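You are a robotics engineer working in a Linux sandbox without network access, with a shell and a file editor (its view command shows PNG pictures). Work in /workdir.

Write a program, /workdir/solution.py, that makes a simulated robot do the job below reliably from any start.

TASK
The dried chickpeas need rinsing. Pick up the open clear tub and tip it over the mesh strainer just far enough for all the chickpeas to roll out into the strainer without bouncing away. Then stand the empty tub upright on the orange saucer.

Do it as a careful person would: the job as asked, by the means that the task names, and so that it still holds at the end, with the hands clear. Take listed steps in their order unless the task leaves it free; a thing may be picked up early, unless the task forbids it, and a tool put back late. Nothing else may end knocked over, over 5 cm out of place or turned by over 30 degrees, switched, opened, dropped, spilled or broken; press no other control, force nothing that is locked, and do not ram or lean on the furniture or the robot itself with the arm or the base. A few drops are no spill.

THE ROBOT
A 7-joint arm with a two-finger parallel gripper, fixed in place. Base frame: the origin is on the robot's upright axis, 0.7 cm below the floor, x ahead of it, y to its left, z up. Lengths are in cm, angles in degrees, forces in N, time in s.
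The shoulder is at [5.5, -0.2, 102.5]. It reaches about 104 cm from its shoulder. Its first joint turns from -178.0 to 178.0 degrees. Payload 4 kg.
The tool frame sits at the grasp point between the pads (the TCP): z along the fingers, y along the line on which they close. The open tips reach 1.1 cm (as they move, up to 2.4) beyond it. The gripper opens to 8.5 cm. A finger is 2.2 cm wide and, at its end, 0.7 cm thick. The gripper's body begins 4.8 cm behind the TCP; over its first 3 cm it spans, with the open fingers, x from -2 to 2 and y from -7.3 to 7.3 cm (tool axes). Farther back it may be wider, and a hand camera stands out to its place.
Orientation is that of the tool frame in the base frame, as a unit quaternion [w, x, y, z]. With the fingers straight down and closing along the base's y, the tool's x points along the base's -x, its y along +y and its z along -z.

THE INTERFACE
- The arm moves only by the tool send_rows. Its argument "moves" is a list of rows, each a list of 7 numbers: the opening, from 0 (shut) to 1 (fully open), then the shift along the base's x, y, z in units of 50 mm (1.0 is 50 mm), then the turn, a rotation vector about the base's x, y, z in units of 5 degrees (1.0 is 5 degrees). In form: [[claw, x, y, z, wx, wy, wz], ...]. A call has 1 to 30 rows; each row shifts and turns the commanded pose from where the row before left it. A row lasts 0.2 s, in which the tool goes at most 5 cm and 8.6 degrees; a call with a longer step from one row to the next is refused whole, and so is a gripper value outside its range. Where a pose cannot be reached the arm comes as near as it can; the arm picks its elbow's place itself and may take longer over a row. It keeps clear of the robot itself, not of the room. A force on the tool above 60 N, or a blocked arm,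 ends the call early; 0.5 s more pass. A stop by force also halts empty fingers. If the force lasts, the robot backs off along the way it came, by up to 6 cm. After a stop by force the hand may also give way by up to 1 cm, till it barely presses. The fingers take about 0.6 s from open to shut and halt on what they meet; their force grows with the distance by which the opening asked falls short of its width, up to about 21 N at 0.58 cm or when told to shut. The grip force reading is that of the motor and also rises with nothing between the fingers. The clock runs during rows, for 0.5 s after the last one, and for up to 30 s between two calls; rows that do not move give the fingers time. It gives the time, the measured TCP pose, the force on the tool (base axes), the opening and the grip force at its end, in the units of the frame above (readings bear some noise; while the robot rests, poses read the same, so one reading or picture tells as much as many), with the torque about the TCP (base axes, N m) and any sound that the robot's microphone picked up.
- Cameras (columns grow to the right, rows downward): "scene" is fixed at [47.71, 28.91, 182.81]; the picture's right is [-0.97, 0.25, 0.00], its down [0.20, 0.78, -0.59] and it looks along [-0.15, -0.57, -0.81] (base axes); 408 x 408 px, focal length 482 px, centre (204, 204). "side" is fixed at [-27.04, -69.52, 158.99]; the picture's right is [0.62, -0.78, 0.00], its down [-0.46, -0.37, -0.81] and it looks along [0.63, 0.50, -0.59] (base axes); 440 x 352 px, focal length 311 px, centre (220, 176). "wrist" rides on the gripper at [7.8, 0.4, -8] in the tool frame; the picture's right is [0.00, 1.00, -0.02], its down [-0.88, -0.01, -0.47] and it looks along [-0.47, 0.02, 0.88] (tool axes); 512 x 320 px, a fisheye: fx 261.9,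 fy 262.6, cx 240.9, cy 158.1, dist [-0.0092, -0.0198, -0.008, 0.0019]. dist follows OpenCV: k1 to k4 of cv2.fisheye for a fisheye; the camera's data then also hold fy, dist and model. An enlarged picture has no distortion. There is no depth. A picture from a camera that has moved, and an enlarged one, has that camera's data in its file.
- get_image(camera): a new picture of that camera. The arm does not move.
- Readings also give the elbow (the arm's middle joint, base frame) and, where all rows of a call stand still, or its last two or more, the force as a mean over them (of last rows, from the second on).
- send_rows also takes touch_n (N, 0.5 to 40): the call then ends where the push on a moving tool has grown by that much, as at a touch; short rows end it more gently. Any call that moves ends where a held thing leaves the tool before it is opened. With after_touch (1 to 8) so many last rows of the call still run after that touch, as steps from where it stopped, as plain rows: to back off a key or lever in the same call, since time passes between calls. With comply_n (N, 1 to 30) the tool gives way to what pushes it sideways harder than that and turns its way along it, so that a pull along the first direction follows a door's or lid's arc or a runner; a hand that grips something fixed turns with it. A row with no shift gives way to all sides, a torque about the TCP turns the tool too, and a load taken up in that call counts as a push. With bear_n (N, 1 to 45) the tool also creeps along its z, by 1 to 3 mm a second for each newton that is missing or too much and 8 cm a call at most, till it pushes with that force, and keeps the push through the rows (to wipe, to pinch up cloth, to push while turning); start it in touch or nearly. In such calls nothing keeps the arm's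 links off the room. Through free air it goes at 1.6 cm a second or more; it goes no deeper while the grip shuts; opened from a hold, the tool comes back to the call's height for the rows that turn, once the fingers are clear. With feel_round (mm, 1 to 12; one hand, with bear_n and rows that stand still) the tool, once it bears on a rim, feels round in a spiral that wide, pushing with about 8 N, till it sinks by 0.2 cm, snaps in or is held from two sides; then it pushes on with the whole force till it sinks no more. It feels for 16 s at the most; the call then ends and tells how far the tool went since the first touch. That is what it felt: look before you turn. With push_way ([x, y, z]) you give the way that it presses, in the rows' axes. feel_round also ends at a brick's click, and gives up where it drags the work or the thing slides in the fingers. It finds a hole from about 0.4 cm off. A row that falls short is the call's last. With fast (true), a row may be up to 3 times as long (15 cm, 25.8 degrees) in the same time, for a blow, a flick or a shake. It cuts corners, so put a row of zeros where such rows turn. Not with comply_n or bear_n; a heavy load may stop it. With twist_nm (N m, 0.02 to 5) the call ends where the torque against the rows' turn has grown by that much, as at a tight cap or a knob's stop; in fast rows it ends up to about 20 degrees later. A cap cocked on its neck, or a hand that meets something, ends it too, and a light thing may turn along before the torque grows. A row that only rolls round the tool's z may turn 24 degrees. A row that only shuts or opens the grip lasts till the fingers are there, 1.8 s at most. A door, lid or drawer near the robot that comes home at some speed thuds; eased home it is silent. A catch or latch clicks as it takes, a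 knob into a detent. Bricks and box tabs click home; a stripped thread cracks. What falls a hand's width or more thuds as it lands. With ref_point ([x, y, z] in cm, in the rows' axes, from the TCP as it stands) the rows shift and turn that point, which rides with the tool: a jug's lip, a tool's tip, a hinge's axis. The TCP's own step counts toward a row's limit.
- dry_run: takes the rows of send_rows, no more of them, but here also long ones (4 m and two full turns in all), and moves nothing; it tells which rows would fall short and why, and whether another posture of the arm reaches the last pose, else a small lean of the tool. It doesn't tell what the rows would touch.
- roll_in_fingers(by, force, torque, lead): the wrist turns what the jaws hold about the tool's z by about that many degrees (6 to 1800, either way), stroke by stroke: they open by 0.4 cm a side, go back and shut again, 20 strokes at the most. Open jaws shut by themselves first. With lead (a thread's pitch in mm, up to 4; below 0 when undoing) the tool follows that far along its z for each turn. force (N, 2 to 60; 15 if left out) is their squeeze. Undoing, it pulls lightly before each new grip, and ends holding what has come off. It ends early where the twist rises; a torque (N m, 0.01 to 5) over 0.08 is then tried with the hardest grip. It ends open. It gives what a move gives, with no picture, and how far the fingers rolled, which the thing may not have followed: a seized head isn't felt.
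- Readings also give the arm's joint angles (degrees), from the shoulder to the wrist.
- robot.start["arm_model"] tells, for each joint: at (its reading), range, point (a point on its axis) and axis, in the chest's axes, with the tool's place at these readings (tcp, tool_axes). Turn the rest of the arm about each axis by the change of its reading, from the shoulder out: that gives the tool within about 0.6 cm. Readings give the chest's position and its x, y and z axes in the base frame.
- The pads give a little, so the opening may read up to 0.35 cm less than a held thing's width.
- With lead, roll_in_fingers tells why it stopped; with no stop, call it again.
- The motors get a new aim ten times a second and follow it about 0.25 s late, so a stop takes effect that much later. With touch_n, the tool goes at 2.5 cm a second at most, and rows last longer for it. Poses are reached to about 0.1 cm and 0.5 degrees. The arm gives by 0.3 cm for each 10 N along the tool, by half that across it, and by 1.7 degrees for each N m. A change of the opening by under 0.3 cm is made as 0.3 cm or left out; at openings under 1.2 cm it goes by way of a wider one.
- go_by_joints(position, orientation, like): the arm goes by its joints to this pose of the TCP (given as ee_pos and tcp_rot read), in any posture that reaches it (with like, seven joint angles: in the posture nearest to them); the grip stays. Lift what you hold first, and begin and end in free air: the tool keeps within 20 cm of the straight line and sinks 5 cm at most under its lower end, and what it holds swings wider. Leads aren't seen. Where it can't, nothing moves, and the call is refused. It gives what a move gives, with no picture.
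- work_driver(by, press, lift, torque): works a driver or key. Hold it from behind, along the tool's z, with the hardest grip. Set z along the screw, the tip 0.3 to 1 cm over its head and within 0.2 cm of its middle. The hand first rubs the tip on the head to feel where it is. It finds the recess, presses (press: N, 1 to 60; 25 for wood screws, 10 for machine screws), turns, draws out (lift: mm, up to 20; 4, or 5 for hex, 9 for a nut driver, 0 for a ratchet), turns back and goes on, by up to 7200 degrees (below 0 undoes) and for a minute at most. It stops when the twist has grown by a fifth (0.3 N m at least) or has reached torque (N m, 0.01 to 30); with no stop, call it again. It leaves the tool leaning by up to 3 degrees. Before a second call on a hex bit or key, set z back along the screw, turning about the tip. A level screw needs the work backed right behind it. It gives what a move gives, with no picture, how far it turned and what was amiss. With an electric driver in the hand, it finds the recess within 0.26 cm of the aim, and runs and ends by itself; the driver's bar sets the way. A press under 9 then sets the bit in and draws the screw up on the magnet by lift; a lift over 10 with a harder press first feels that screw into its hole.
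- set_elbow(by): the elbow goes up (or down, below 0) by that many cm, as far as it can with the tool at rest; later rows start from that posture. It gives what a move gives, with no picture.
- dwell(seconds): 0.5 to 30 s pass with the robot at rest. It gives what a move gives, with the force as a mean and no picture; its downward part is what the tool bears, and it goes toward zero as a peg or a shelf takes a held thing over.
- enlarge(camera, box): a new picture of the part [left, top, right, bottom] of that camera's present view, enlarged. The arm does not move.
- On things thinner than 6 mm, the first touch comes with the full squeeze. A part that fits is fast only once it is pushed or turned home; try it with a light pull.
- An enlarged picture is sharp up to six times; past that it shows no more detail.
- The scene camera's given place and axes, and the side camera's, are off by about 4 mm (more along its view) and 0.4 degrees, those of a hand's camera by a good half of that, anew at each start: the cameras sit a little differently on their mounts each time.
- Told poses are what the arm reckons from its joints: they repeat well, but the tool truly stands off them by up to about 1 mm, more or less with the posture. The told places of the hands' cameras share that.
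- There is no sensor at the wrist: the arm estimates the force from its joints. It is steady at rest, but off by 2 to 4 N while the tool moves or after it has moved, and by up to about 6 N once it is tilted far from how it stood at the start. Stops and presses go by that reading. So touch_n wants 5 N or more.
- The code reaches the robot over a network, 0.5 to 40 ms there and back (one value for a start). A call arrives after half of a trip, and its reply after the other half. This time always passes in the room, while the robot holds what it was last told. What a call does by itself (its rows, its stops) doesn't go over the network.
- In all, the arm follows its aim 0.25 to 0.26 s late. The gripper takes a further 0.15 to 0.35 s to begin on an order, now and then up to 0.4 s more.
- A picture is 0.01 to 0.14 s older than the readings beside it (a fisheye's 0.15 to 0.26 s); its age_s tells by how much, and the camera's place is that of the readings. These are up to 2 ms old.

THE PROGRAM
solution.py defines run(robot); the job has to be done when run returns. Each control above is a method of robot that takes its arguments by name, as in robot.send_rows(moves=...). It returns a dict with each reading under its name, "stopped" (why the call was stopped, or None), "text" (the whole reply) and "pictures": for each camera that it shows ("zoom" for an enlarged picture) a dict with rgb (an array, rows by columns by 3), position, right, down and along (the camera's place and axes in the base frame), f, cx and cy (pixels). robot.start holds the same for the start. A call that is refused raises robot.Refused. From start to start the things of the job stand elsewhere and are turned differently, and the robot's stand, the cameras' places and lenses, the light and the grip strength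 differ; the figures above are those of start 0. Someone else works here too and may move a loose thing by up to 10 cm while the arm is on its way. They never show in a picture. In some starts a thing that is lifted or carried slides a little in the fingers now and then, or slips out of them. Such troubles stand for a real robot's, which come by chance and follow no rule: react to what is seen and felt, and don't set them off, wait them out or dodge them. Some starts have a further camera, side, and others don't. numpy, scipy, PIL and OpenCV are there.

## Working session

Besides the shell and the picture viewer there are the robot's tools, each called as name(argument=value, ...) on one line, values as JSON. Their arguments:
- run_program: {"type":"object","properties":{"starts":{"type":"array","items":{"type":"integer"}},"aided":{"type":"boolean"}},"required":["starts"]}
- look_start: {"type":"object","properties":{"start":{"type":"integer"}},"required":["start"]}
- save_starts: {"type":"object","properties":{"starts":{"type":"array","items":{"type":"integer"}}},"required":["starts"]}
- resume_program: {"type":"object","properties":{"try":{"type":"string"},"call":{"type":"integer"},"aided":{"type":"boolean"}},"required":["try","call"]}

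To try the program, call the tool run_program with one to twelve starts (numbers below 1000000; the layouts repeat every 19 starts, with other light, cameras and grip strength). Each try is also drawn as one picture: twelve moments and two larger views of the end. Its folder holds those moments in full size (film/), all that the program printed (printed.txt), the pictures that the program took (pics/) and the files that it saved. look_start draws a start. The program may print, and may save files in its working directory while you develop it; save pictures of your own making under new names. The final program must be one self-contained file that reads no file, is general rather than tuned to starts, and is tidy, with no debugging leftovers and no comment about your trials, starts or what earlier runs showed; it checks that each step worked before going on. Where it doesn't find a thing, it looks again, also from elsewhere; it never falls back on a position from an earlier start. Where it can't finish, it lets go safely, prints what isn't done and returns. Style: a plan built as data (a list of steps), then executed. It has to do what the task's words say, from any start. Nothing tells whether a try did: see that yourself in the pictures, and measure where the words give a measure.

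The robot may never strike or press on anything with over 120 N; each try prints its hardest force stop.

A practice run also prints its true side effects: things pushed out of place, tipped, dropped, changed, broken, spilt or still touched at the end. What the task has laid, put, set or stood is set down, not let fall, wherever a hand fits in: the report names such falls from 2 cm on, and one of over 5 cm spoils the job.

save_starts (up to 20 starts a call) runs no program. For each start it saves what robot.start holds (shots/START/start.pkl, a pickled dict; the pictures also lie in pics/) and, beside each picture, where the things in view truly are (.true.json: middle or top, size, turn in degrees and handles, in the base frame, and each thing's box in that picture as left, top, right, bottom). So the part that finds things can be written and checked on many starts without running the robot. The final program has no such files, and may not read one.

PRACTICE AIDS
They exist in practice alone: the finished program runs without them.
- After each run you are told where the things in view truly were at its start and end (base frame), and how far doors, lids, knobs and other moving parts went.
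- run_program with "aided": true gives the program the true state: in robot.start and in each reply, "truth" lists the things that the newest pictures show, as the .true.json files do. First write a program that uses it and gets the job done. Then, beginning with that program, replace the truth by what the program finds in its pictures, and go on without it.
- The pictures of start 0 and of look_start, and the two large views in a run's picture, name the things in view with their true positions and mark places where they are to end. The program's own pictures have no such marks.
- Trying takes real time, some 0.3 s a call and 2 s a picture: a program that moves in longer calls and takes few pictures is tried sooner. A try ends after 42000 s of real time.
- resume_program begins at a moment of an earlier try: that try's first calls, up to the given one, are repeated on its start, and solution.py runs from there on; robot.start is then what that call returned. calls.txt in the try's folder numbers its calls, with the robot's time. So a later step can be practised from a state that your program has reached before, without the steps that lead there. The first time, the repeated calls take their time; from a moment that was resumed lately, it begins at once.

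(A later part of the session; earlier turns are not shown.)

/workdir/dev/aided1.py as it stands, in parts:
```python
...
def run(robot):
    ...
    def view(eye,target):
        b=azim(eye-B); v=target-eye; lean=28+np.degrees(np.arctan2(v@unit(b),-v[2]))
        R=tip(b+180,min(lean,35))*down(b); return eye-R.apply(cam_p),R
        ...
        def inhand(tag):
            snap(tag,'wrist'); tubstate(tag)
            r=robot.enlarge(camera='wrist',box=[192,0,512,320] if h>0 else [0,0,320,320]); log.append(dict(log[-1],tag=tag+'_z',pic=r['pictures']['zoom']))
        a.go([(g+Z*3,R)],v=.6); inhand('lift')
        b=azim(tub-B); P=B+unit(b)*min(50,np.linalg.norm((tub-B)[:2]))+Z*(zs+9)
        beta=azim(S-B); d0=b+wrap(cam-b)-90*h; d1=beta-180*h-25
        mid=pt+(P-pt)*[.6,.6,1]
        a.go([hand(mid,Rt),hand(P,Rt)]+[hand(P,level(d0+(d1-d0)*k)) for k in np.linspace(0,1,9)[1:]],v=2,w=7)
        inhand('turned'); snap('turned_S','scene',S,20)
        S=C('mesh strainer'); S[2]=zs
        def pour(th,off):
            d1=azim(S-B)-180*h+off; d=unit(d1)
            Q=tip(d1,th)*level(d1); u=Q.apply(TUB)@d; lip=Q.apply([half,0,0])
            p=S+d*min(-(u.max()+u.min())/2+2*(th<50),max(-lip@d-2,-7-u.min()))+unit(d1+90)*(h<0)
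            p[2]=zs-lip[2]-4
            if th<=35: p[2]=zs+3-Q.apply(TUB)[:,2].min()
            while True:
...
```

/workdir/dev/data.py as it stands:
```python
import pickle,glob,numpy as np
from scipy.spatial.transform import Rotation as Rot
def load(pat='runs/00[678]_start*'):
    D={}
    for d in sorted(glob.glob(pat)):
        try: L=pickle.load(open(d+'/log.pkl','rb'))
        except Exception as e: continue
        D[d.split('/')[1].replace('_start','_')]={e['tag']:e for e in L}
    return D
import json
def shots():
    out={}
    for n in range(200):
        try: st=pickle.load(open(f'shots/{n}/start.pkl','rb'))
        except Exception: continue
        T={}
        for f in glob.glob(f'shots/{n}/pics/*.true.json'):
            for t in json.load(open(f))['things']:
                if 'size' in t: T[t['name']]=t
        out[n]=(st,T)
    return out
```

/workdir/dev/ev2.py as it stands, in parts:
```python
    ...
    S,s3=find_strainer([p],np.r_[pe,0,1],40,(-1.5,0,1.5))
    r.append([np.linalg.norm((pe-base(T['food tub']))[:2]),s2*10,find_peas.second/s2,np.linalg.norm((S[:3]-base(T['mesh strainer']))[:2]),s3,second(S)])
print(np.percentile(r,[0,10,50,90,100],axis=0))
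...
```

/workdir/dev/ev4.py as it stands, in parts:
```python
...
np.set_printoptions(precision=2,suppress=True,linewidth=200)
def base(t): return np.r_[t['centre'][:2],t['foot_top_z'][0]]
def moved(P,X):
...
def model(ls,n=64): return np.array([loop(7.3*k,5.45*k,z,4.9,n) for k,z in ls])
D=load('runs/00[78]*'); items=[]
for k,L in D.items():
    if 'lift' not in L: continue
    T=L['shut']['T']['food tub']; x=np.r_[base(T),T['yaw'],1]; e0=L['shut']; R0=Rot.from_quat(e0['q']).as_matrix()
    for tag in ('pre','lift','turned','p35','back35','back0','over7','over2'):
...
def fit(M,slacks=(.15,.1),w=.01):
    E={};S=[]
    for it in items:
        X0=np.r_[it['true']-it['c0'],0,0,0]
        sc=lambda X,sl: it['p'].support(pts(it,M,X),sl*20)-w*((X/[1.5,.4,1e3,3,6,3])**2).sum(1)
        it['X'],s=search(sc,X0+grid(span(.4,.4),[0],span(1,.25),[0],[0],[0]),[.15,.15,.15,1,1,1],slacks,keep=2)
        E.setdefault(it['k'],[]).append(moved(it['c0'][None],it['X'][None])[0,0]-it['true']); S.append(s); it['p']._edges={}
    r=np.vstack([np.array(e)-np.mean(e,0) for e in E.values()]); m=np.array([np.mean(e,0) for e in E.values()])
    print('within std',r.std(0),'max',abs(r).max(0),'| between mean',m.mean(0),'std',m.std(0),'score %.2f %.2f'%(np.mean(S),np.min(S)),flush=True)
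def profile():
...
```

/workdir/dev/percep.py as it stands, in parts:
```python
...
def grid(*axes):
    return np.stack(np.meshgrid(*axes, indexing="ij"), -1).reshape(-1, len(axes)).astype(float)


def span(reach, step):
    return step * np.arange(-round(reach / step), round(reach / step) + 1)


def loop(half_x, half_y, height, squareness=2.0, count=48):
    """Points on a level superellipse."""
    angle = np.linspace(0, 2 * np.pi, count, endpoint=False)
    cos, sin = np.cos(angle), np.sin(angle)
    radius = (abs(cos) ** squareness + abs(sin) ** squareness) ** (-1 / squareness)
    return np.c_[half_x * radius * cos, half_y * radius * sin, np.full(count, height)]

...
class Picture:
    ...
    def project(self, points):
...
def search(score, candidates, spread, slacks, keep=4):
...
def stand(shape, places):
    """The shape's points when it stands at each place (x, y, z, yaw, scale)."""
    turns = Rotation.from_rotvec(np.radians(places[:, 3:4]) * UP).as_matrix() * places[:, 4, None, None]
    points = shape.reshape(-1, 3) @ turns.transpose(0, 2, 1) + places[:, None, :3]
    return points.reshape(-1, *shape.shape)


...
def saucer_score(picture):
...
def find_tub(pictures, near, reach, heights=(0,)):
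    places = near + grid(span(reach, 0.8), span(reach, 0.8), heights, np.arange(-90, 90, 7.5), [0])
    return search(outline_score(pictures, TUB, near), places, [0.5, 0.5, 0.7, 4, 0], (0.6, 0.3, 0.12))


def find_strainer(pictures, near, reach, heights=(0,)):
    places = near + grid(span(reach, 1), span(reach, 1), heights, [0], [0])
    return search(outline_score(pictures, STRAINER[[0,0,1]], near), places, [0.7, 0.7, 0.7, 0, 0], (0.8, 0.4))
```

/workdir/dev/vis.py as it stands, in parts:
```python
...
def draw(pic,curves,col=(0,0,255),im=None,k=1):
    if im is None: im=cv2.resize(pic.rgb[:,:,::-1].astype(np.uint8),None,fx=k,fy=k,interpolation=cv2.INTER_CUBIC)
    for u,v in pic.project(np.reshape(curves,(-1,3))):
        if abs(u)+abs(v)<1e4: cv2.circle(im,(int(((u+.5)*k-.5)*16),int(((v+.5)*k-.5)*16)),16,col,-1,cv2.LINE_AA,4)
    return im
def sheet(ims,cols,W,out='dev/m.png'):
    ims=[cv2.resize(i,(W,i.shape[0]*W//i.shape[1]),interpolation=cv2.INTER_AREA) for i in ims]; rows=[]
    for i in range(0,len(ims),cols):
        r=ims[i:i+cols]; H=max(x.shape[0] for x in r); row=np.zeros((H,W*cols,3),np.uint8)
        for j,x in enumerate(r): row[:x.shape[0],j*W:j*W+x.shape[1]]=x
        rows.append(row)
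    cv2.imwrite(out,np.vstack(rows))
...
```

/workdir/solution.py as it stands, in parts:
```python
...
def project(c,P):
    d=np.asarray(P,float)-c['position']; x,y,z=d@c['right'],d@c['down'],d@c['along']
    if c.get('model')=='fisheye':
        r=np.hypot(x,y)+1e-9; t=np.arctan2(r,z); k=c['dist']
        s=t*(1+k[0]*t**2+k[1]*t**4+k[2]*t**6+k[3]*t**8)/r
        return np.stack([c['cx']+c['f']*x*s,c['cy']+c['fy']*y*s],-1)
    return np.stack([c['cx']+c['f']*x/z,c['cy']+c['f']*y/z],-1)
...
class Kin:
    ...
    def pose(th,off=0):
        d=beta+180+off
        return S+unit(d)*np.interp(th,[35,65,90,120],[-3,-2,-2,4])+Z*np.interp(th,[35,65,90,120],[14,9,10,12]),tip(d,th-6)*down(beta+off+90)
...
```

```bash
cd /workdir && cat > dev/ev5.py <<'E'
import sys,time; sys.path.insert(0,'dev')
from data import *; from percep import *; import vis
np.set_printoptions(precision=2,suppress=True,linewidth=200)
def base(t): return np.r_[t['centre'][:2],t['foot_top_z'][0]]
def second(x): return max([0]+[v for b,v in search.all if np.linalg.norm(b[:2]-x[:2])>1.5 or abs((b[3]-x[3]+90)%180-90)>8])
for k,L in load('runs/00[78]*').items():
    o=[k]
    if 'p35' in L:
        S0=np.r_[base(L['p35']['T']['mesh strainer']),0,1]
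        for tags in (['p35'],['turned_S']):
            S,s=find_strainer([Picture(L[t]['pic']) for t in tags],S0+[2.3,1.4,0,0,0],13); o+=[tags[0],(S-S0)[:3],'%.2f %.2f'%(s,second(S))]
    for tag in ('over7','over2','end'):
        if tag not in L: continue
        s0=np.r_[base(L[tag]['T']['saucer']),0,1]
        x,s=search(saucer_score(Picture(L[tag]['pic'])),s0+[2.3,1.4,0,0,0]+grid(span(13,1),span(13,1),[0],[0],[0]),[.7,.7,0,0,0],(.8,.3),2); o+=[tag,(x-s0)[:2],'%.2f'%s]
    if 'end' in L:
        t=L['end']['T']['food tub']; t0=np.r_[np.array(t['centre'])-3.1*UP,t['yaw'],1]
        x,s=find_tub([Picture(L['end']['pic'])],t0+[1,1,0,20,0],4); o+=['tub',(x-t0)[:3],'%.2f %.2f'%(s,second(x))]
    print(*o)
E
python3 dev/ev5.py
```

```text
007_0 p35 [-11.28  -8.28  -1.41] 0.40 0.38 turned_S [-1.02 -0.6  -0.64] 0.76 0.00 over7 [-0.22 -0.15] 0.49 over2 [-0.05  0.08] 0.47 end [-0.21  0.08] 0.52 tub [ 0.   -0.07 -0.57] 0.68 0.00
007_1 p35 [-0.13 -0.55 -0.14] 0.59 0.38 turned_S [ 0.67  0.41 -0.82] 0.59 0.27 over7 [ 0.29 -0.18] 0.50 over2 [0.53 0.14] 0.46 end [0.29 0.06] 0.58 tub [ 0.33  0.07 -0.18] 0.68 0.00
007_3 p35 [ 0.09  0.35 -0.14] 0.47 0.35 turned_S [ 0.22  0.38 -0.13] 0.53 0.29 over7 [ 0.08 -0.51] 0.34 over2 [ 0.09 -0.41] 0.41 end [ 0.06 -0.22] 0.34 tub [-0.1   0.2   0.76] 0.70 0.47
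007_7 p35 [ 0.18 -0.09  0.41] 0.54 0.37 turned_S [-0.75 -1.03  0.18] 0.46 0.32 over7 [-0.19 -0.21] 0.48 over2 [-0.28 -0.05] 0.47 end [-0.13  0.03] 0.53 tub [-0.13  0.32  0.53] 0.69 0.00
008_10 p35 [-0.17  0.19 -0.18] 0.54 0.40 turned_S [ 0.71 -0.54 -0.64] 0.70 0.00 over7 [-0.02  0.01] 0.51 over2 [0.01 0.06] 0.50 end [0.   0.26] 0.59 tub [-0.06  0.31 -0.23] 0.68 0.00
008_11 p35 [ 0.62  0.39 -0.53] 0.52 0.34 turned_S [ 0.37 -1.14 -1.11] 0.66 0.30 over7 [ 0.03 -0.24] 0.32 over2 [ 0.23 -0.03] 0.34 end [-0.09  0.13] 0.40 tub [-0.07  0.18  0.13] 0.67 0.42
008_12 p35 [ 0.08 -0.08  0.02] 0.41 0.36 turned_S [ 1.28 -0.94 -1.38] 0.54 0.00 over7 [-0.32 -0.18] 0.42 over2 [-0.02  0.01] 0.50 end [-0.31  0.01] 0.52 tub [-0.43  0.13  0.18] 0.70 0.00
008_13 p35 [-0.48 -0.35 -0.21] 0.46 0.39 turned_S [ 0.92 -0.43  0.02] 0.78 0.00 over7 [0.49 0.04] 0.44 over2 [0.39 0.07] 0.47 end [0.26 0.29] 0.48 tub [0.01 0.32 0.28] 0.70 0.00
008_14 p35 [-0.16 -0.41 -0.4 ] 0.40 0.39 turned_S [0.24 0.41 0.  ] 0.66 0.30 over7 [0.2  0.01] 0.48 over2 [0.14 0.23] 0.51 end [0.24 0.23] 0.51 tub [ 0.52  0.09 -0.81] 0.68 0.00
008_15 p35 [-0.13 -0.04  0.06] 0.54 0.38 turned_S [-0.25  1.06 -0.04] 0.50 0.29 over7 [ 0.3  -0.62] 0.40 over2 [-0.13 -0.32] 0.32 end [ 0.07 -0.35] 0.46 tub [-0.18 -0.07  0.38] 0.72 0.00
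008_16 p35 [-0.26  0.01  0.22] 0.52 0.36 turned_S [-0.57 -0.38 -1.61] 0.50 0.34 over7 [ 0.24 -0.44] 0.44 over2 [0.32 0.04] 0.32 end [ 0.15 -0.03] 0.49 tub [0.2  0.32 0.94] 0.70 0.00
008_2 p35 [-0.04 -0.66  0.06] 0.40 0.40 turned_S [ 0.89 -0.18 -1.3 ] 0.48 0.25 over7 [0.63 0.31] 0.48 over2 [0.85 1.12] 0.17 end [0.56 0.32] 0.40 tub [ 0.49  0.4  -0.18] 0.65 0.00
008_4 p35 [-0.16 -0.7  -0.12] 0.54 0.39 turned_S [0.93 0.38 0.06] 0.45 0.28
008_6 p35 [0.01 0.11 0.21] 0.43 0.35 turned_S [ 0.47  0.55 -1.52] 0.44 0.28
008_8 p35 [-0.01 -0.49 -0.31] 0.60 0.40 turned_S [ 1.05  1.21 -0.4 ] 0.42 0.36 over7 [0.18 0.05] 0.47 over2 [0.22 0.11] 0.49 end [0.1  0.25] 0.53 tub [ 0.13  0.28 -0.33] 0.71 0.00
008_9 p35 [0.29 0.46 0.09] 0.40 0.37 turned_S [ 0.92  1.56 -0.77] 0.51 0.31 over7 [-0.14 -0.52] 0.46 over2 [-0.09 -0.4 ] 0.45 end [-0.08 -0.3 ] 0.45 tub [-0.13  0.01  0.58] 0.70 0.00
```

```bash
cd /workdir && cat > dev/ev6.py <<'E'
import sys,time; sys.path.insert(0,'dev')
from data import *; from percep import *; import vis
np.set_printoptions(precision=2,suppress=True,linewidth=200)
def base(t): return np.r_[t['centre'][:2],t['foot_top_z'][0]]
ims=[]
for k,L in load('runs/00[78]*').items():
    if 'back35' not in L: continue
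    T=L['shut']['T']['food tub']; x=np.r_[base(T),T['yaw'],1]; e0=L['shut']; R0=Rot.from_quat(e0['q']).as_matrix(); o=[k]
    for tag in L:
        if not (tag[:2] in('p1','ba','p9') and '_' not in tag): continue
        e=L[tag]; R=Rot.from_quat(e['q']).as_matrix(); c0=(x[:3]+3.1*UP-e0['p'])@R0; true=(np.array(e['T']['food tub']['centre'])-e['p'])@R
        p=Picture(e['pic']); P=((stand(TUB,x[None])[0,0]-e0['p'])@R0+true-c0)@R.T+e['pos' if 0 else 'p']
        m=cv2.fillPoly(np.zeros(p.warmth.shape,np.uint8),[np.rint(p.project(P)).astype(np.int32)],1); m=cv2.erode(m,np.ones((7,7)))
        b=p.balanced; pea=(p.warmth>.3*b[...,0])&(p.warmth>.13)&(b[...,0]-b[...,1]>.12*p.warmth)
        q=cv2.morphologyEx(m*pea,cv2.MORPH_OPEN,np.ones((4,4))); o+=[tag,int(q.sum())]
        if tag in('p106','p109','p110','back35') :
            im=p.rgb[...,::-1].astype(np.uint8); im[q>0]=(255,0,255); im=vis.draw(p,P,im=im.copy()); cv2.putText(im,k+tag,(3,14),0,.5,(0,0,255)); 
            if q.sum() or k in('008_11','008_12'): ims.append(im)
    print(*o)
vis.sheet(ims[:16],4,490)
E
python3 dev/ev6.py
```

```text
007_0 p95 4372 p100 1642 p104 0 p108 0 p112 0 p116 0 p120 0 back35 0 back0 0
007_1 p95 4618 p100 1795 p104 0 p108 0 p112 0 p116 0 p120 0 back35 0 back0 0
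007_3 p95 7264 p100 5977 p104 0 p108 0 p112 0 p116 0 p120 0 back35 0 back0 0
007_7 p95 5326 p100 2230 p104 0 p108 0 p112 0 p116 0 p120 0 back35 0 back0 0
008_10 p95 3947 p100 1990 p103 0 p106 0 p109 0 back35 0 back0 0
008_11 p95 6907 p100 5170 p103 270 p106 0 p109 0 back35 0 back0 0
008_12 p95 5428 p100 2148 p103 0 p106 0 p109 0 back35 0 back0 0
008_13 p95 5084 p100 1429 p103 0 p106 0 p109 0 back35 0 back0 0
008_14 p95 5888 p100 2139 p103 0 p106 0 p109 0 back35 0 back0 0
008_15 p95 4800 p100 1731 p103 0 p106 0 p109 0 back35 0 back0 0
008_16 p95 5398 p100 2290 p103 0 p106 0 p109 0 back35 0 back0 0
008_2 p95 4966 p100 1879 p103 0 p106 0 p109 0 back35 0 back0 0
008_4 p95 7322 p100 5831 p103 257 p106 0 p109 0 back35 0
008_8 p95 4573 p100 1783 p103 0 p106 0 p109 0 back35 0 back0 0
008_9 p95 5539 p100 1602 p103 0 p106 0 p109 0 back35 0 back0 0
```

View /workdir/dev/m.png

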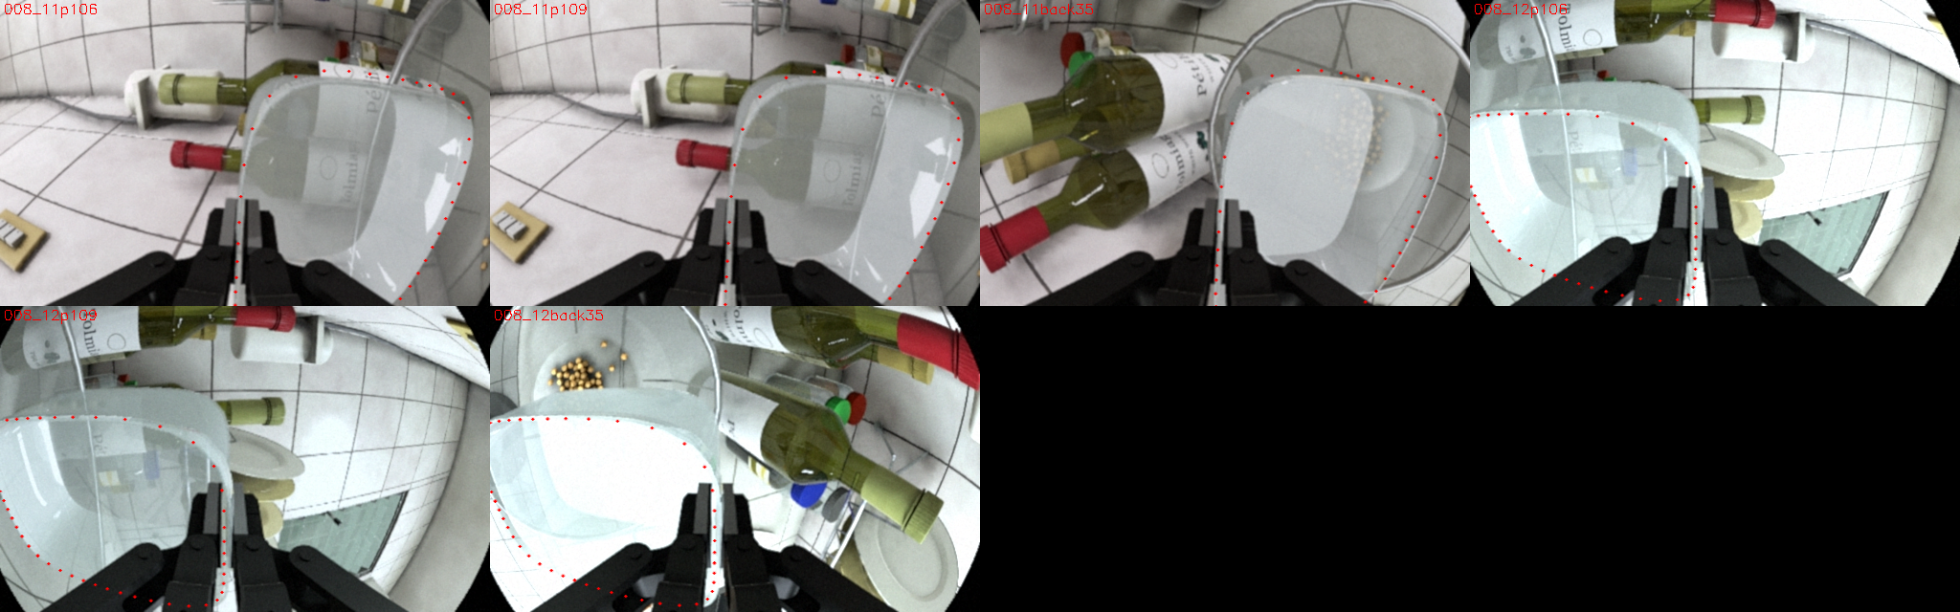

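```bash
cd /workdir && python3 - <<'E'
import sys; sys.path.insert(0,'dev')
from data import *; from percep import *; import vis
np.set_printoptions(precision=1,suppress=True,linewidth=200)
seen={}
for f in glob.glob('shots/*/pics/*.true.json'):
    for t in json.load(open(f))['things']:
        if t['name'] not in ('food tub','saucer','mesh strainer'): seen.setdefault(t['name'],[]).append((int(f.split('/')[1]),t))
for k,v in seen.items(): print(k,len(v),v[0])
# orthophotos at plate-rack height with circles of radius 50/60/70/80 about the robot
S=shots(); ims=[]
for n in (1,2,4,9,13,7):
    st,T=S[n]; p=Picture(st['pictures']['scene']); z0=T['saucer']['foot_top_z'][0]
    im=None
    for r,c in ((70,(0,0,255)),(80,(255,0,0))):
        im=vis.draw(p,loop(r,r,z0,2,360)+[6,0,0],c,im,k=2); im=vis.draw(p,loop(r,r,z0+21,2,180)+[6,0,0],(0,200,0) if r==70 else (200,0,200),im,k=2)
    ims.append(im)
vis.sheet(ims,3,640)
for n in range(19):
    T=S[n][1]; o=[]
    for k in ('food tub','saucer','mesh strainer'):
        c=np.array(T[k]['centre'])-[6,0,0]; o+=[np.hypot(*c[:2]),np.degrees(np.arctan2(c[1],c[0]))]
    print(n,np.array(o),T['mesh strainer']['yaw'],S[n][0]['joint angles'][0])
E
```

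```text
bottom light switch 57 (23, {'name': 'bottom light switch', 'centre': [68.7, -14.5, 135.2], 'handles': [[68.4, -14.8, 135.2]], 'moves': 'turns', 'axis': [0.0, 0.0, 1.0], 'pivot': [68.9, -14.2, 135.2], 'now': 20.0, 'shut_open': [0.0, 20.0]})
middle light switch 57 (23, {'name': 'middle light switch', 'centre': [68.7, -14.5, 137.6], 'handles': [[68.4, -14.8, 137.6]], 'moves': 'turns', 'axis': [0.0, 0.0, 1.0], 'pivot': [68.9, -14.2, 137.6], 'now': 20.0, 'shut_open': [0.0, 20.0]})
top light switch 51 (23, {'name': 'top light switch', 'centre': [68.7, -14.5, 140.0], 'handles': [[68.4, -14.8, 140.0]], 'moves': 'turns', 'axis': [0.0, 0.0, 1.0], 'pivot': [68.9, -14.2, 140.0], 'now': 20.0, 'shut_open': [0.0, 20.0]})
melamine plate 12 (19, {'name': 'melamine plate', 'centre': [58.1, -59.3, 118.6], 'size': [22.4, 22.4, 2.0], 'yaw': -50.0, 'tilt': 76, 'foot_top_z': [106.8, 130.5], 'box': [-31, 219, 142, 402]})
wine bottle 3 (19, {'name': 'wine bottle', 'centre': [67.3, -34.0, 103.6], 'size': [7.6, 7.6, 33.5], 'yaw': -22.0, 'tilt': 0, 'foot_top_z': [86.9, 120.4], 'box': [201, 211, 258, 334]})
peppercorn jar 3 (19, {'name': 'peppercorn jar', 'centre': [66.0, -43.7, 95.9], 'size': [6.2, 6.2, 18.0], 'yaw': -53.0, 'tilt': 0, 'foot_top_z': [86.9, 104.9], 'box': [159, 206, 215, 292]})
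0 [ 51.7 -41.9  48.7 -77.2  53.8 -18.2] -34.0 -69.7
1 [ 52.5 -21.3  58.1 -39.3  61.8  -3.9] -31.0 -40.6
2 [ 54.5 -46.   66.9 -62.7  59.1 -19.9] -53.0 -0.5
3 [ 52.  -28.2  63.5 -49.   61.8  -4.5] -47.0 2.3
4 [ 50.3 -45.1  53.4 -67.3  58.1 -22.1] -44.0 -60.6
5 [ 64.5 -33.7  67.5 -56.1  63.3 -10.8] -55.0 -20.8
6 [ 53.8 -37.7  57.3 -64.1  61.8 -16.6] -53.0 6.8
7 [ 68.3 -37.2  55.9 -56.6  60.6 -11.4] -37.0 -70.0
8 [ 59.1 -36.2  62.1 -52.6  61.7 -10.3] -34.0 24.3
9 [ 55.2 -43.5  55.3 -61.5  55.7 -15.7] -55.0 -10.4
10 [ 57.  -32.8  54.3 -55.   58.5  -5.8] -57.0 -36.5
11 [ 63.4 -32.6  61.7 -49.1  59.7  -4.9] -36.0 -47.0
12 [ 61.6 -34.7  54.6 -55.8  59.7  -9.8] -51.0 -62.3
13 [ 62.9 -35.2  69.4 -49.3  63.1 -10.6] -58.0 -56.1
14 [ 61.5 -37.   64.5 -59.5  59.5 -13.8] -56.0 7.9
15 [ 63.9 -34.   63.9 -56.7  60.2  -9.9] -39.0 -4.3
16 [ 53.9 -36.3  72.2 -56.6  60.6 -14.3] -29.0 -17.3
17 [ 47.2 -31.3  58.1 -59.6  57.4 -10.2] -58.0 19.8
18 [ 53.8 -39.   64.3 -60.6  59.6 -13.7] -64.0 -10.6
```

View /workdir/dev/m.png

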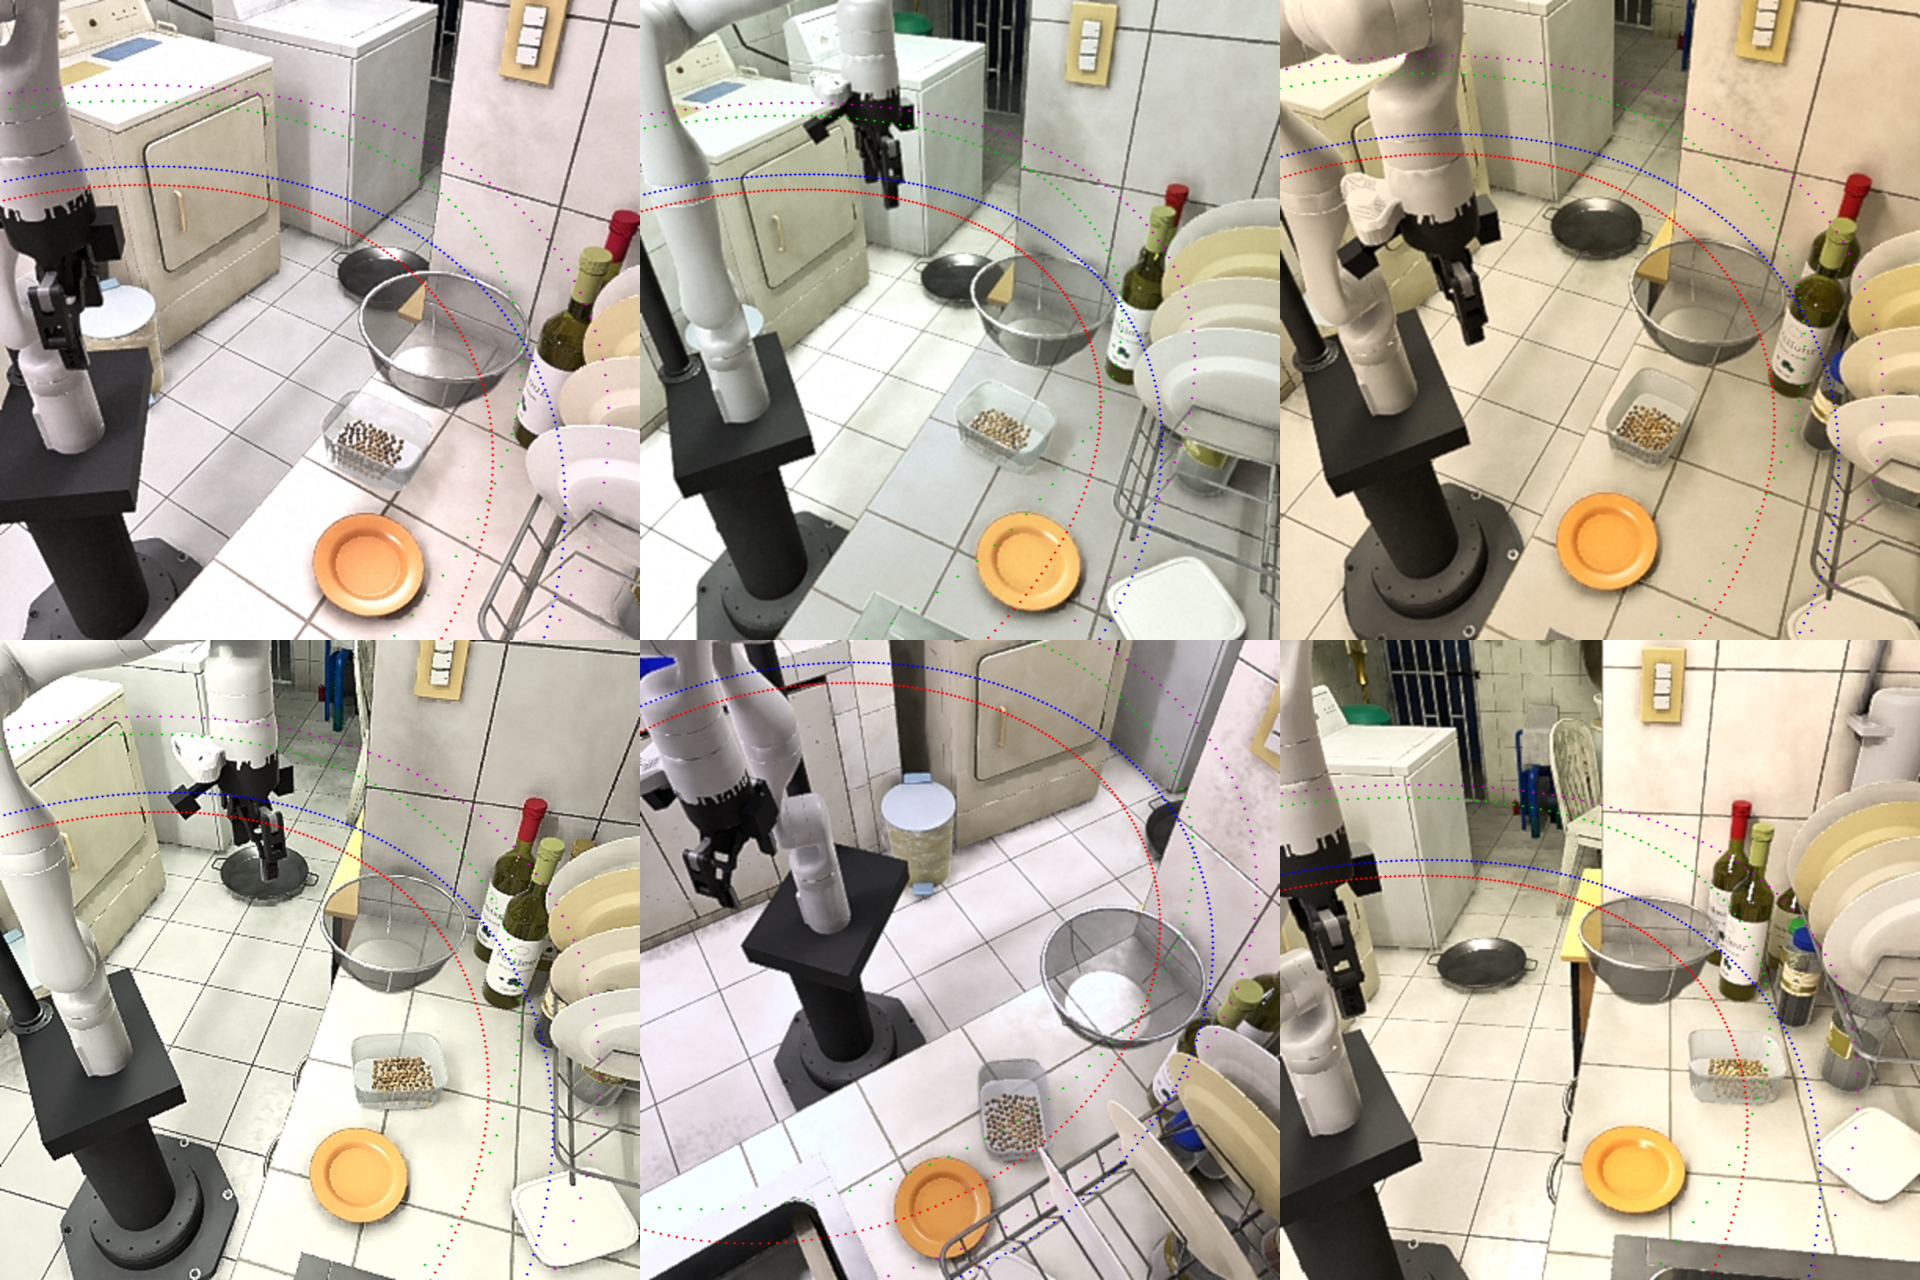

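```bash
cd /workdir && cat > dev/p1_geometry.py <<'E'
"""Tip the chickpeas from the clear tub into the strainer, then stand the tub on the saucer.

The things are found by fitting their outlines to the pictures. The tub is pinched by one wall and
poured over the opposite one. PLAN, at the end of the file, lists the steps that run() works through.

Lengths are in cm and angles in degrees. A "place" is the array (x, y, z, yaw, scale) of an upright
thing, with x, y, z at the middle of its foot and the scale relative to the shapes given below.
"""
from collections import namedtuple

import cv2
import numpy as np
from scipy.ndimage import map_coordinates
from scipy.spatial.transform import Rotation

UP = np.array([0.0, 0.0, 1.0])


class Setback(Exception):
    """A step did not work out."""


# ---------------------------------------------------------------- geometry

def heading(azimuth):
    return np.array([np.cos(np.radians(azimuth)), np.sin(np.radians(azimuth)), 0.0])


def azimuth_of(vector):
    return np.degrees(np.arctan2(vector[1], vector[0]))


def wrap(angle):
    return (angle + 180) % 360 - 180


def apart(a, b):
    """The level distance between two points or places."""
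    return np.hypot(a[0] - b[0], a[1] - b[1])


def yawed(azimuth):
    return Rotation.from_rotvec(UP * np.radians(azimuth))


def leaning(azimuth, angle):
    """The rotation that leans the upright by the angle toward the azimuth."""
    return Rotation.from_rotvec(heading(azimuth + 90) * np.radians(angle))


def fingers_down(camera_azimuth):
    return yawed(camera_azimuth) * Rotation.from_rotvec([np.pi, 0, 0])


def grid(*axes):
    return np.stack(np.meshgrid(*axes, indexing="ij"), -1).reshape(-1, len(axes)).astype(float)


def span(reach, step):
    return step * np.arange(-round(reach / step), round(reach / step) + 1)


def loop(half_x, half_y, height, squareness, count=64):
    """Points on a level superellipse."""
    angle = np.linspace(0, 2 * np.pi, count, endpoint=False)
    cos, sin = np.cos(angle), np.sin(angle)
    radius = (abs(cos) ** squareness + abs(sin) ** squareness) ** (-1 / squareness)
    return np.c_[half_x * radius * cos, half_y * radius * sin, np.full(count, height)]


def ring(radius, height):
    return loop(radius, radius, height, 2)


def block(*ranges):
    return grid(*(np.linspace(low, high, int((high - low) / 1.5) + 2) for low, high in ranges))


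def stand(shape, places):
    """The points of a shape as it stands at each of the places."""
    turns = Rotation.from_rotvec(np.radians(places[:, 3:4]) * UP).as_matrix() * places[:, 4, None, None]
    points = shape.reshape(-1, 3) @ turns.transpose(0, 2, 1) + places[:, None, :3]
    return points.reshape(-1, *shape.shape)


class Pose:
    def __init__(self, position, rotation):
        self.position, self.rotation = np.array(position, float), rotation

    def __mul__(self, other):
        return Pose(self.apply(other.position), self.rotation * other.rotation)

    def apply(self, points):
        return np.asarray(points) @ self.rotation.as_matrix().T + self.position

    def inverse(self):
        return Pose(-self.rotation.inv().apply(self.position), self.rotation.inv())

    def shifted(self, by):
        return Pose(self.position + by, self.rotation)

    def backed(self, by):
        """This pose, drawn back along its own z."""
        return Pose(self.apply(-by * UP), self.rotation)


# ---------------------------------------------------------------- shapes

TUB_HEIGHT = 6.15
TUB = np.array([loop(7.2, 5.38, TUB_HEIGHT, 4.9), loop(6.5, 4.85, 0.15, 4.9)])     # rim and floor
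TUB_WALLS = [(6.85, 6), (5.13, 5)] * 2      # each wall's distance from the middle where it is pinched, and its lean
STRAINER_HEIGHT = 12.2
STRAINER = np.array([ring(12.95, STRAINER_HEIGHT)] * 2 + [ring(7.35, 0.2)])        # rim, counted twice, and foot
SAUCER_RADIUS, SAUCER_EDGE, SAUCER_SEAT = 6.97, 1.4, 1.75
FINGERTIP = 2.4                             # how far the shut fingers reach beyond the TCP
HAND = np.vstack([                          # fingers, body, camera and wrist in the tool frame
    block((-1.2, 1.2), (-3, 3), (-3, FINGERTIP)), block((-2, 2), (-5, 5), (-5, -3)),
    block((-2, 2), (-6.8, 6.8), (-10, -5)), block((4, 11), (-2, 2), (-12, -6.5)),
    block((4, 9), (-4.8, 4.8), (-19, -13)), block((-6.5, -4), (-2, 2), (-14, -8.5)),
    *(ring(4.6, z)[::4] for z in range(-34, -7, 2))])


def gap_to_strainer(points, strainer):
    """The least distance from the points to the strainer's wall, from within or without."""
    foot, rim = np.array([[8.0, 0.0], [12.8, STRAINER_HEIGHT]]) * strainer[4]
    offsets = np.c_[apart(points.T, strainer), points[:, 2] - strainer[2]] - foot
    share = np.clip(offsets @ (rim - foot) / np.sum((rim - foot) ** 2), 0, 1)
    return np.linalg.norm(offsets - np.outer(share, rim - foot), axis=1).min() - 0.8


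E
cat > dev/p2_vision.py <<'E'
# ---------------------------------------------------------------- seeing

EDGE_WAYS = 12          # directions in which edges are told apart
NO_EVIDENCE = 0.1       # the edge support granted where the picture can't show anything


def oriented_edges(rgb):
    """One map per direction, near 1 on any clear edge that runs that way, be it faint or strong."""
    channels = np.dstack([rgb.sum(2), rgb[..., 0] - rgb[..., 2]])
    y, x = np.mgrid[-9:10, -9:10]
    responses = []
    for angle in np.arange(EDGE_WAYS) * np.pi / EDGE_WAYS:
        along, across = x * np.cos(angle) + y * np.sin(angle), y * np.cos(angle) - x * np.sin(angle)
        kernel = across * np.exp(-0.5 * ((across / 1.1) ** 2 + (along / 3.5) ** 2))
        responses.append(cv2.filter2D(channels, -1, 2 * kernel / abs(kernel).sum()))
    responses = np.array(responses)
    noise = np.maximum(np.median(abs(responses[:, ::4, ::4]), (0, 1, 2)), np.float32([0.6, 0.15]))
    energy = ((responses / noise) ** 2).sum(3)
    return energy / (cv2.dilate(energy.max(0), np.ones((5, 5))) + 25)


class Picture:
    """A picture together with its camera's geometry."""

    def __init__(self, data):
        self.rgb = np.asarray(data["rgb"], np.float32)
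        self.size = np.array(self.rgb.shape[1::-1])
        self.eye = np.array(data["position"], float)
        self.axes = np.array([data["right"], data["down"], data["along"]], float)
        self.focal = np.array([data["f"], data.get("fy", data["f"])])
        self.centre = np.array([data["cx"], data["cy"]]) - 0.5
        self.fisheye = data["dist"] if data.get("model") == "fisheye" else None
        unclipped = self.rgb[self.rgb.max(2) < 250]
        white = np.median(unclipped[unclipped.sum(1) >= np.percentile(unclipped.sum(1), 40)], 0)
        self.red, self.green, self.blue = cv2.split(self.rgb / np.maximum(white, 1))
        self.warmth = self.red - self.blue
        self.blind = np.ones(self.warmth.shape, bool)
        self.blind[1:-1, 1:-1] = False
        self.sharp_edges, self.wide_edges = None, {}

    def project(self, points):
        local = (points - self.eye) @ self.axes.T
        if self.fisheye is None:
            gain = 1 / np.maximum(local[..., 2], 1e-3)
        else:
            off_axis = np.hypot(local[..., 0], local[..., 1]) + 1e-9
            angle = np.minimum(np.arctan2(off_axis, local[..., 2]), 1.5)
            gain = angle * np.polyval([*self.fisheye[::-1], 1], angle ** 2) / off_axis
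        return self.centre + self.focal * local[..., :2] * gain[..., None]

    def rough_ray(self, pixel):
        x, y = (pixel - self.centre) / self.focal
        z = 1 if self.fisheye is None else np.cos(np.hypot(x, y)) / np.sinc(np.hypot(x, y) / np.pi)
        return np.array([x, y, z]) @ self.axes / np.linalg.norm([x, y, z])

    def pixels_per_cm(self, point):
        return self.focal[0] / np.linalg.norm(point[:3] - self.eye)

    def sample(self, image, points):
        return map_coordinates(image, np.moveaxis(self.project(points), -1, 0)[::-1], order=1)

    def covered_by(self, points, grown):
        """The mask of what the points enclose in the picture, grown (or shrunk) by so many pixels."""
        hull = cv2.convexHull(np.rint(self.project(points.reshape(-1, 3))).astype(np.int32))
        mask = cv2.fillConvexPoly(np.zeros(self.warmth.shape, np.uint8), hull, 1)
        return (cv2.dilate if grown > 0 else cv2.erode)(mask, np.ones((2 * abs(grown) + 1,) * 2)) > 0

    def disregard(self, points):
        """Leave out the edges within the outline of a thing that is in the way."""
        self.blind |= self.covered_by(points, 8)
        self.wide_edges.clear()

    def edges(self, slack):
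        if self.sharp_edges is None:
            self.sharp_edges = oriented_edges(self.rgb)
        if slack not in self.wide_edges:
            disc = cv2.getStructuringElement(cv2.MORPH_ELLIPSE, (2 * slack + 1,) * 2)
            wide = np.array([cv2.GaussianBlur(cv2.dilate(edges * ~self.blind, disc), (0, 0), 0.6 * slack)
                             for edges in self.sharp_edges])
            wide -= 0.5 * np.roll(wide, EDGE_WAYS // 2, 0)      # clutter has edges that run crosswise too
            wide[:, self.blind] = NO_EVIDENCE
            self.wide_edges[slack] = wide
        return self.wide_edges[slack]

    def support(self, outlines, slack):
        """How well each outline (a set of closed loops) follows edges, give or take slack pixels."""
        pixels = self.project(outlines)
        tangent = np.roll(pixels, -1, -2) - np.roll(pixels, 1, -2)
        way = np.rint(np.arctan2(tangent[..., 1], tangent[..., 0]) * EDGE_WAYS / np.pi).astype(int) % EDGE_WAYS
        pixels = np.clip(np.rint(pixels), 0, self.size - 1).astype(int)
        return self.edges(int(np.clip(round(slack), 1, 10)))[way, pixels[..., 1], pixels[..., 0]].mean((-2, -1))


def maximise(score, start, spread, rounds=10, count=160):
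    """Climb from the start by the cross-entropy method; entries without spread stay as they are."""
    random = np.random.default_rng(0)
    best = mean = np.array(start, float)
    covariance = np.diag(np.square(spread))
    for _ in range(rounds):
        samples = np.vstack([best, mean, random.multivariate_normal(mean, covariance, count)])
        scores = score(samples)
        elite = samples[np.argsort(-scores)[:count // 8]]
        covariance = 0.3 * covariance + 0.7 * (elite - mean).T @ (elite - mean) / len(elite)
        best, mean = elite[0], elite.mean(0)
    return best, scores.max()


def best_of(results):
    return max(results, key=lambda result: result[1], default=(None, 0))


def search(score, candidates, spread, slacks, keep=4):
    """Refine the best few candidates with less and less slack; gives the winner and its score."""
    spread = np.array(spread, float)
    scores = np.concatenate([score(candidates[i:i + 1000], slacks[0]) for i in range(0, len(candidates), 1000)])
    results = []
    for _ in range(min(keep, len(candidates))):
        best = candidates[scores.argmax()]
        scores[(abs(candidates - best) <= 3 * spread).all(1)] = -np.inf
        for slack in slacks:
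            best, value = maximise(lambda samples: score(samples, slack), best, spread * slack / slacks[0])
        results.append((best, value))
    return best_of(results)


def outline_score(pictures, shape, near):
    def score(places, slack):
        outlines = stand(shape, places)
        return np.mean([picture.support(outlines, slack * picture.pixels_per_cm(near)) for picture in pictures], 0)
    return score


def saucer_score(picture):
    """Rates places by how much warmer the colour is just inside the saucer's edge than just outside."""
    def score(places, slack):
        rings = np.array([ring(SAUCER_RADIUS + offset, SAUCER_EDGE) for offset in (-slack, slack)])
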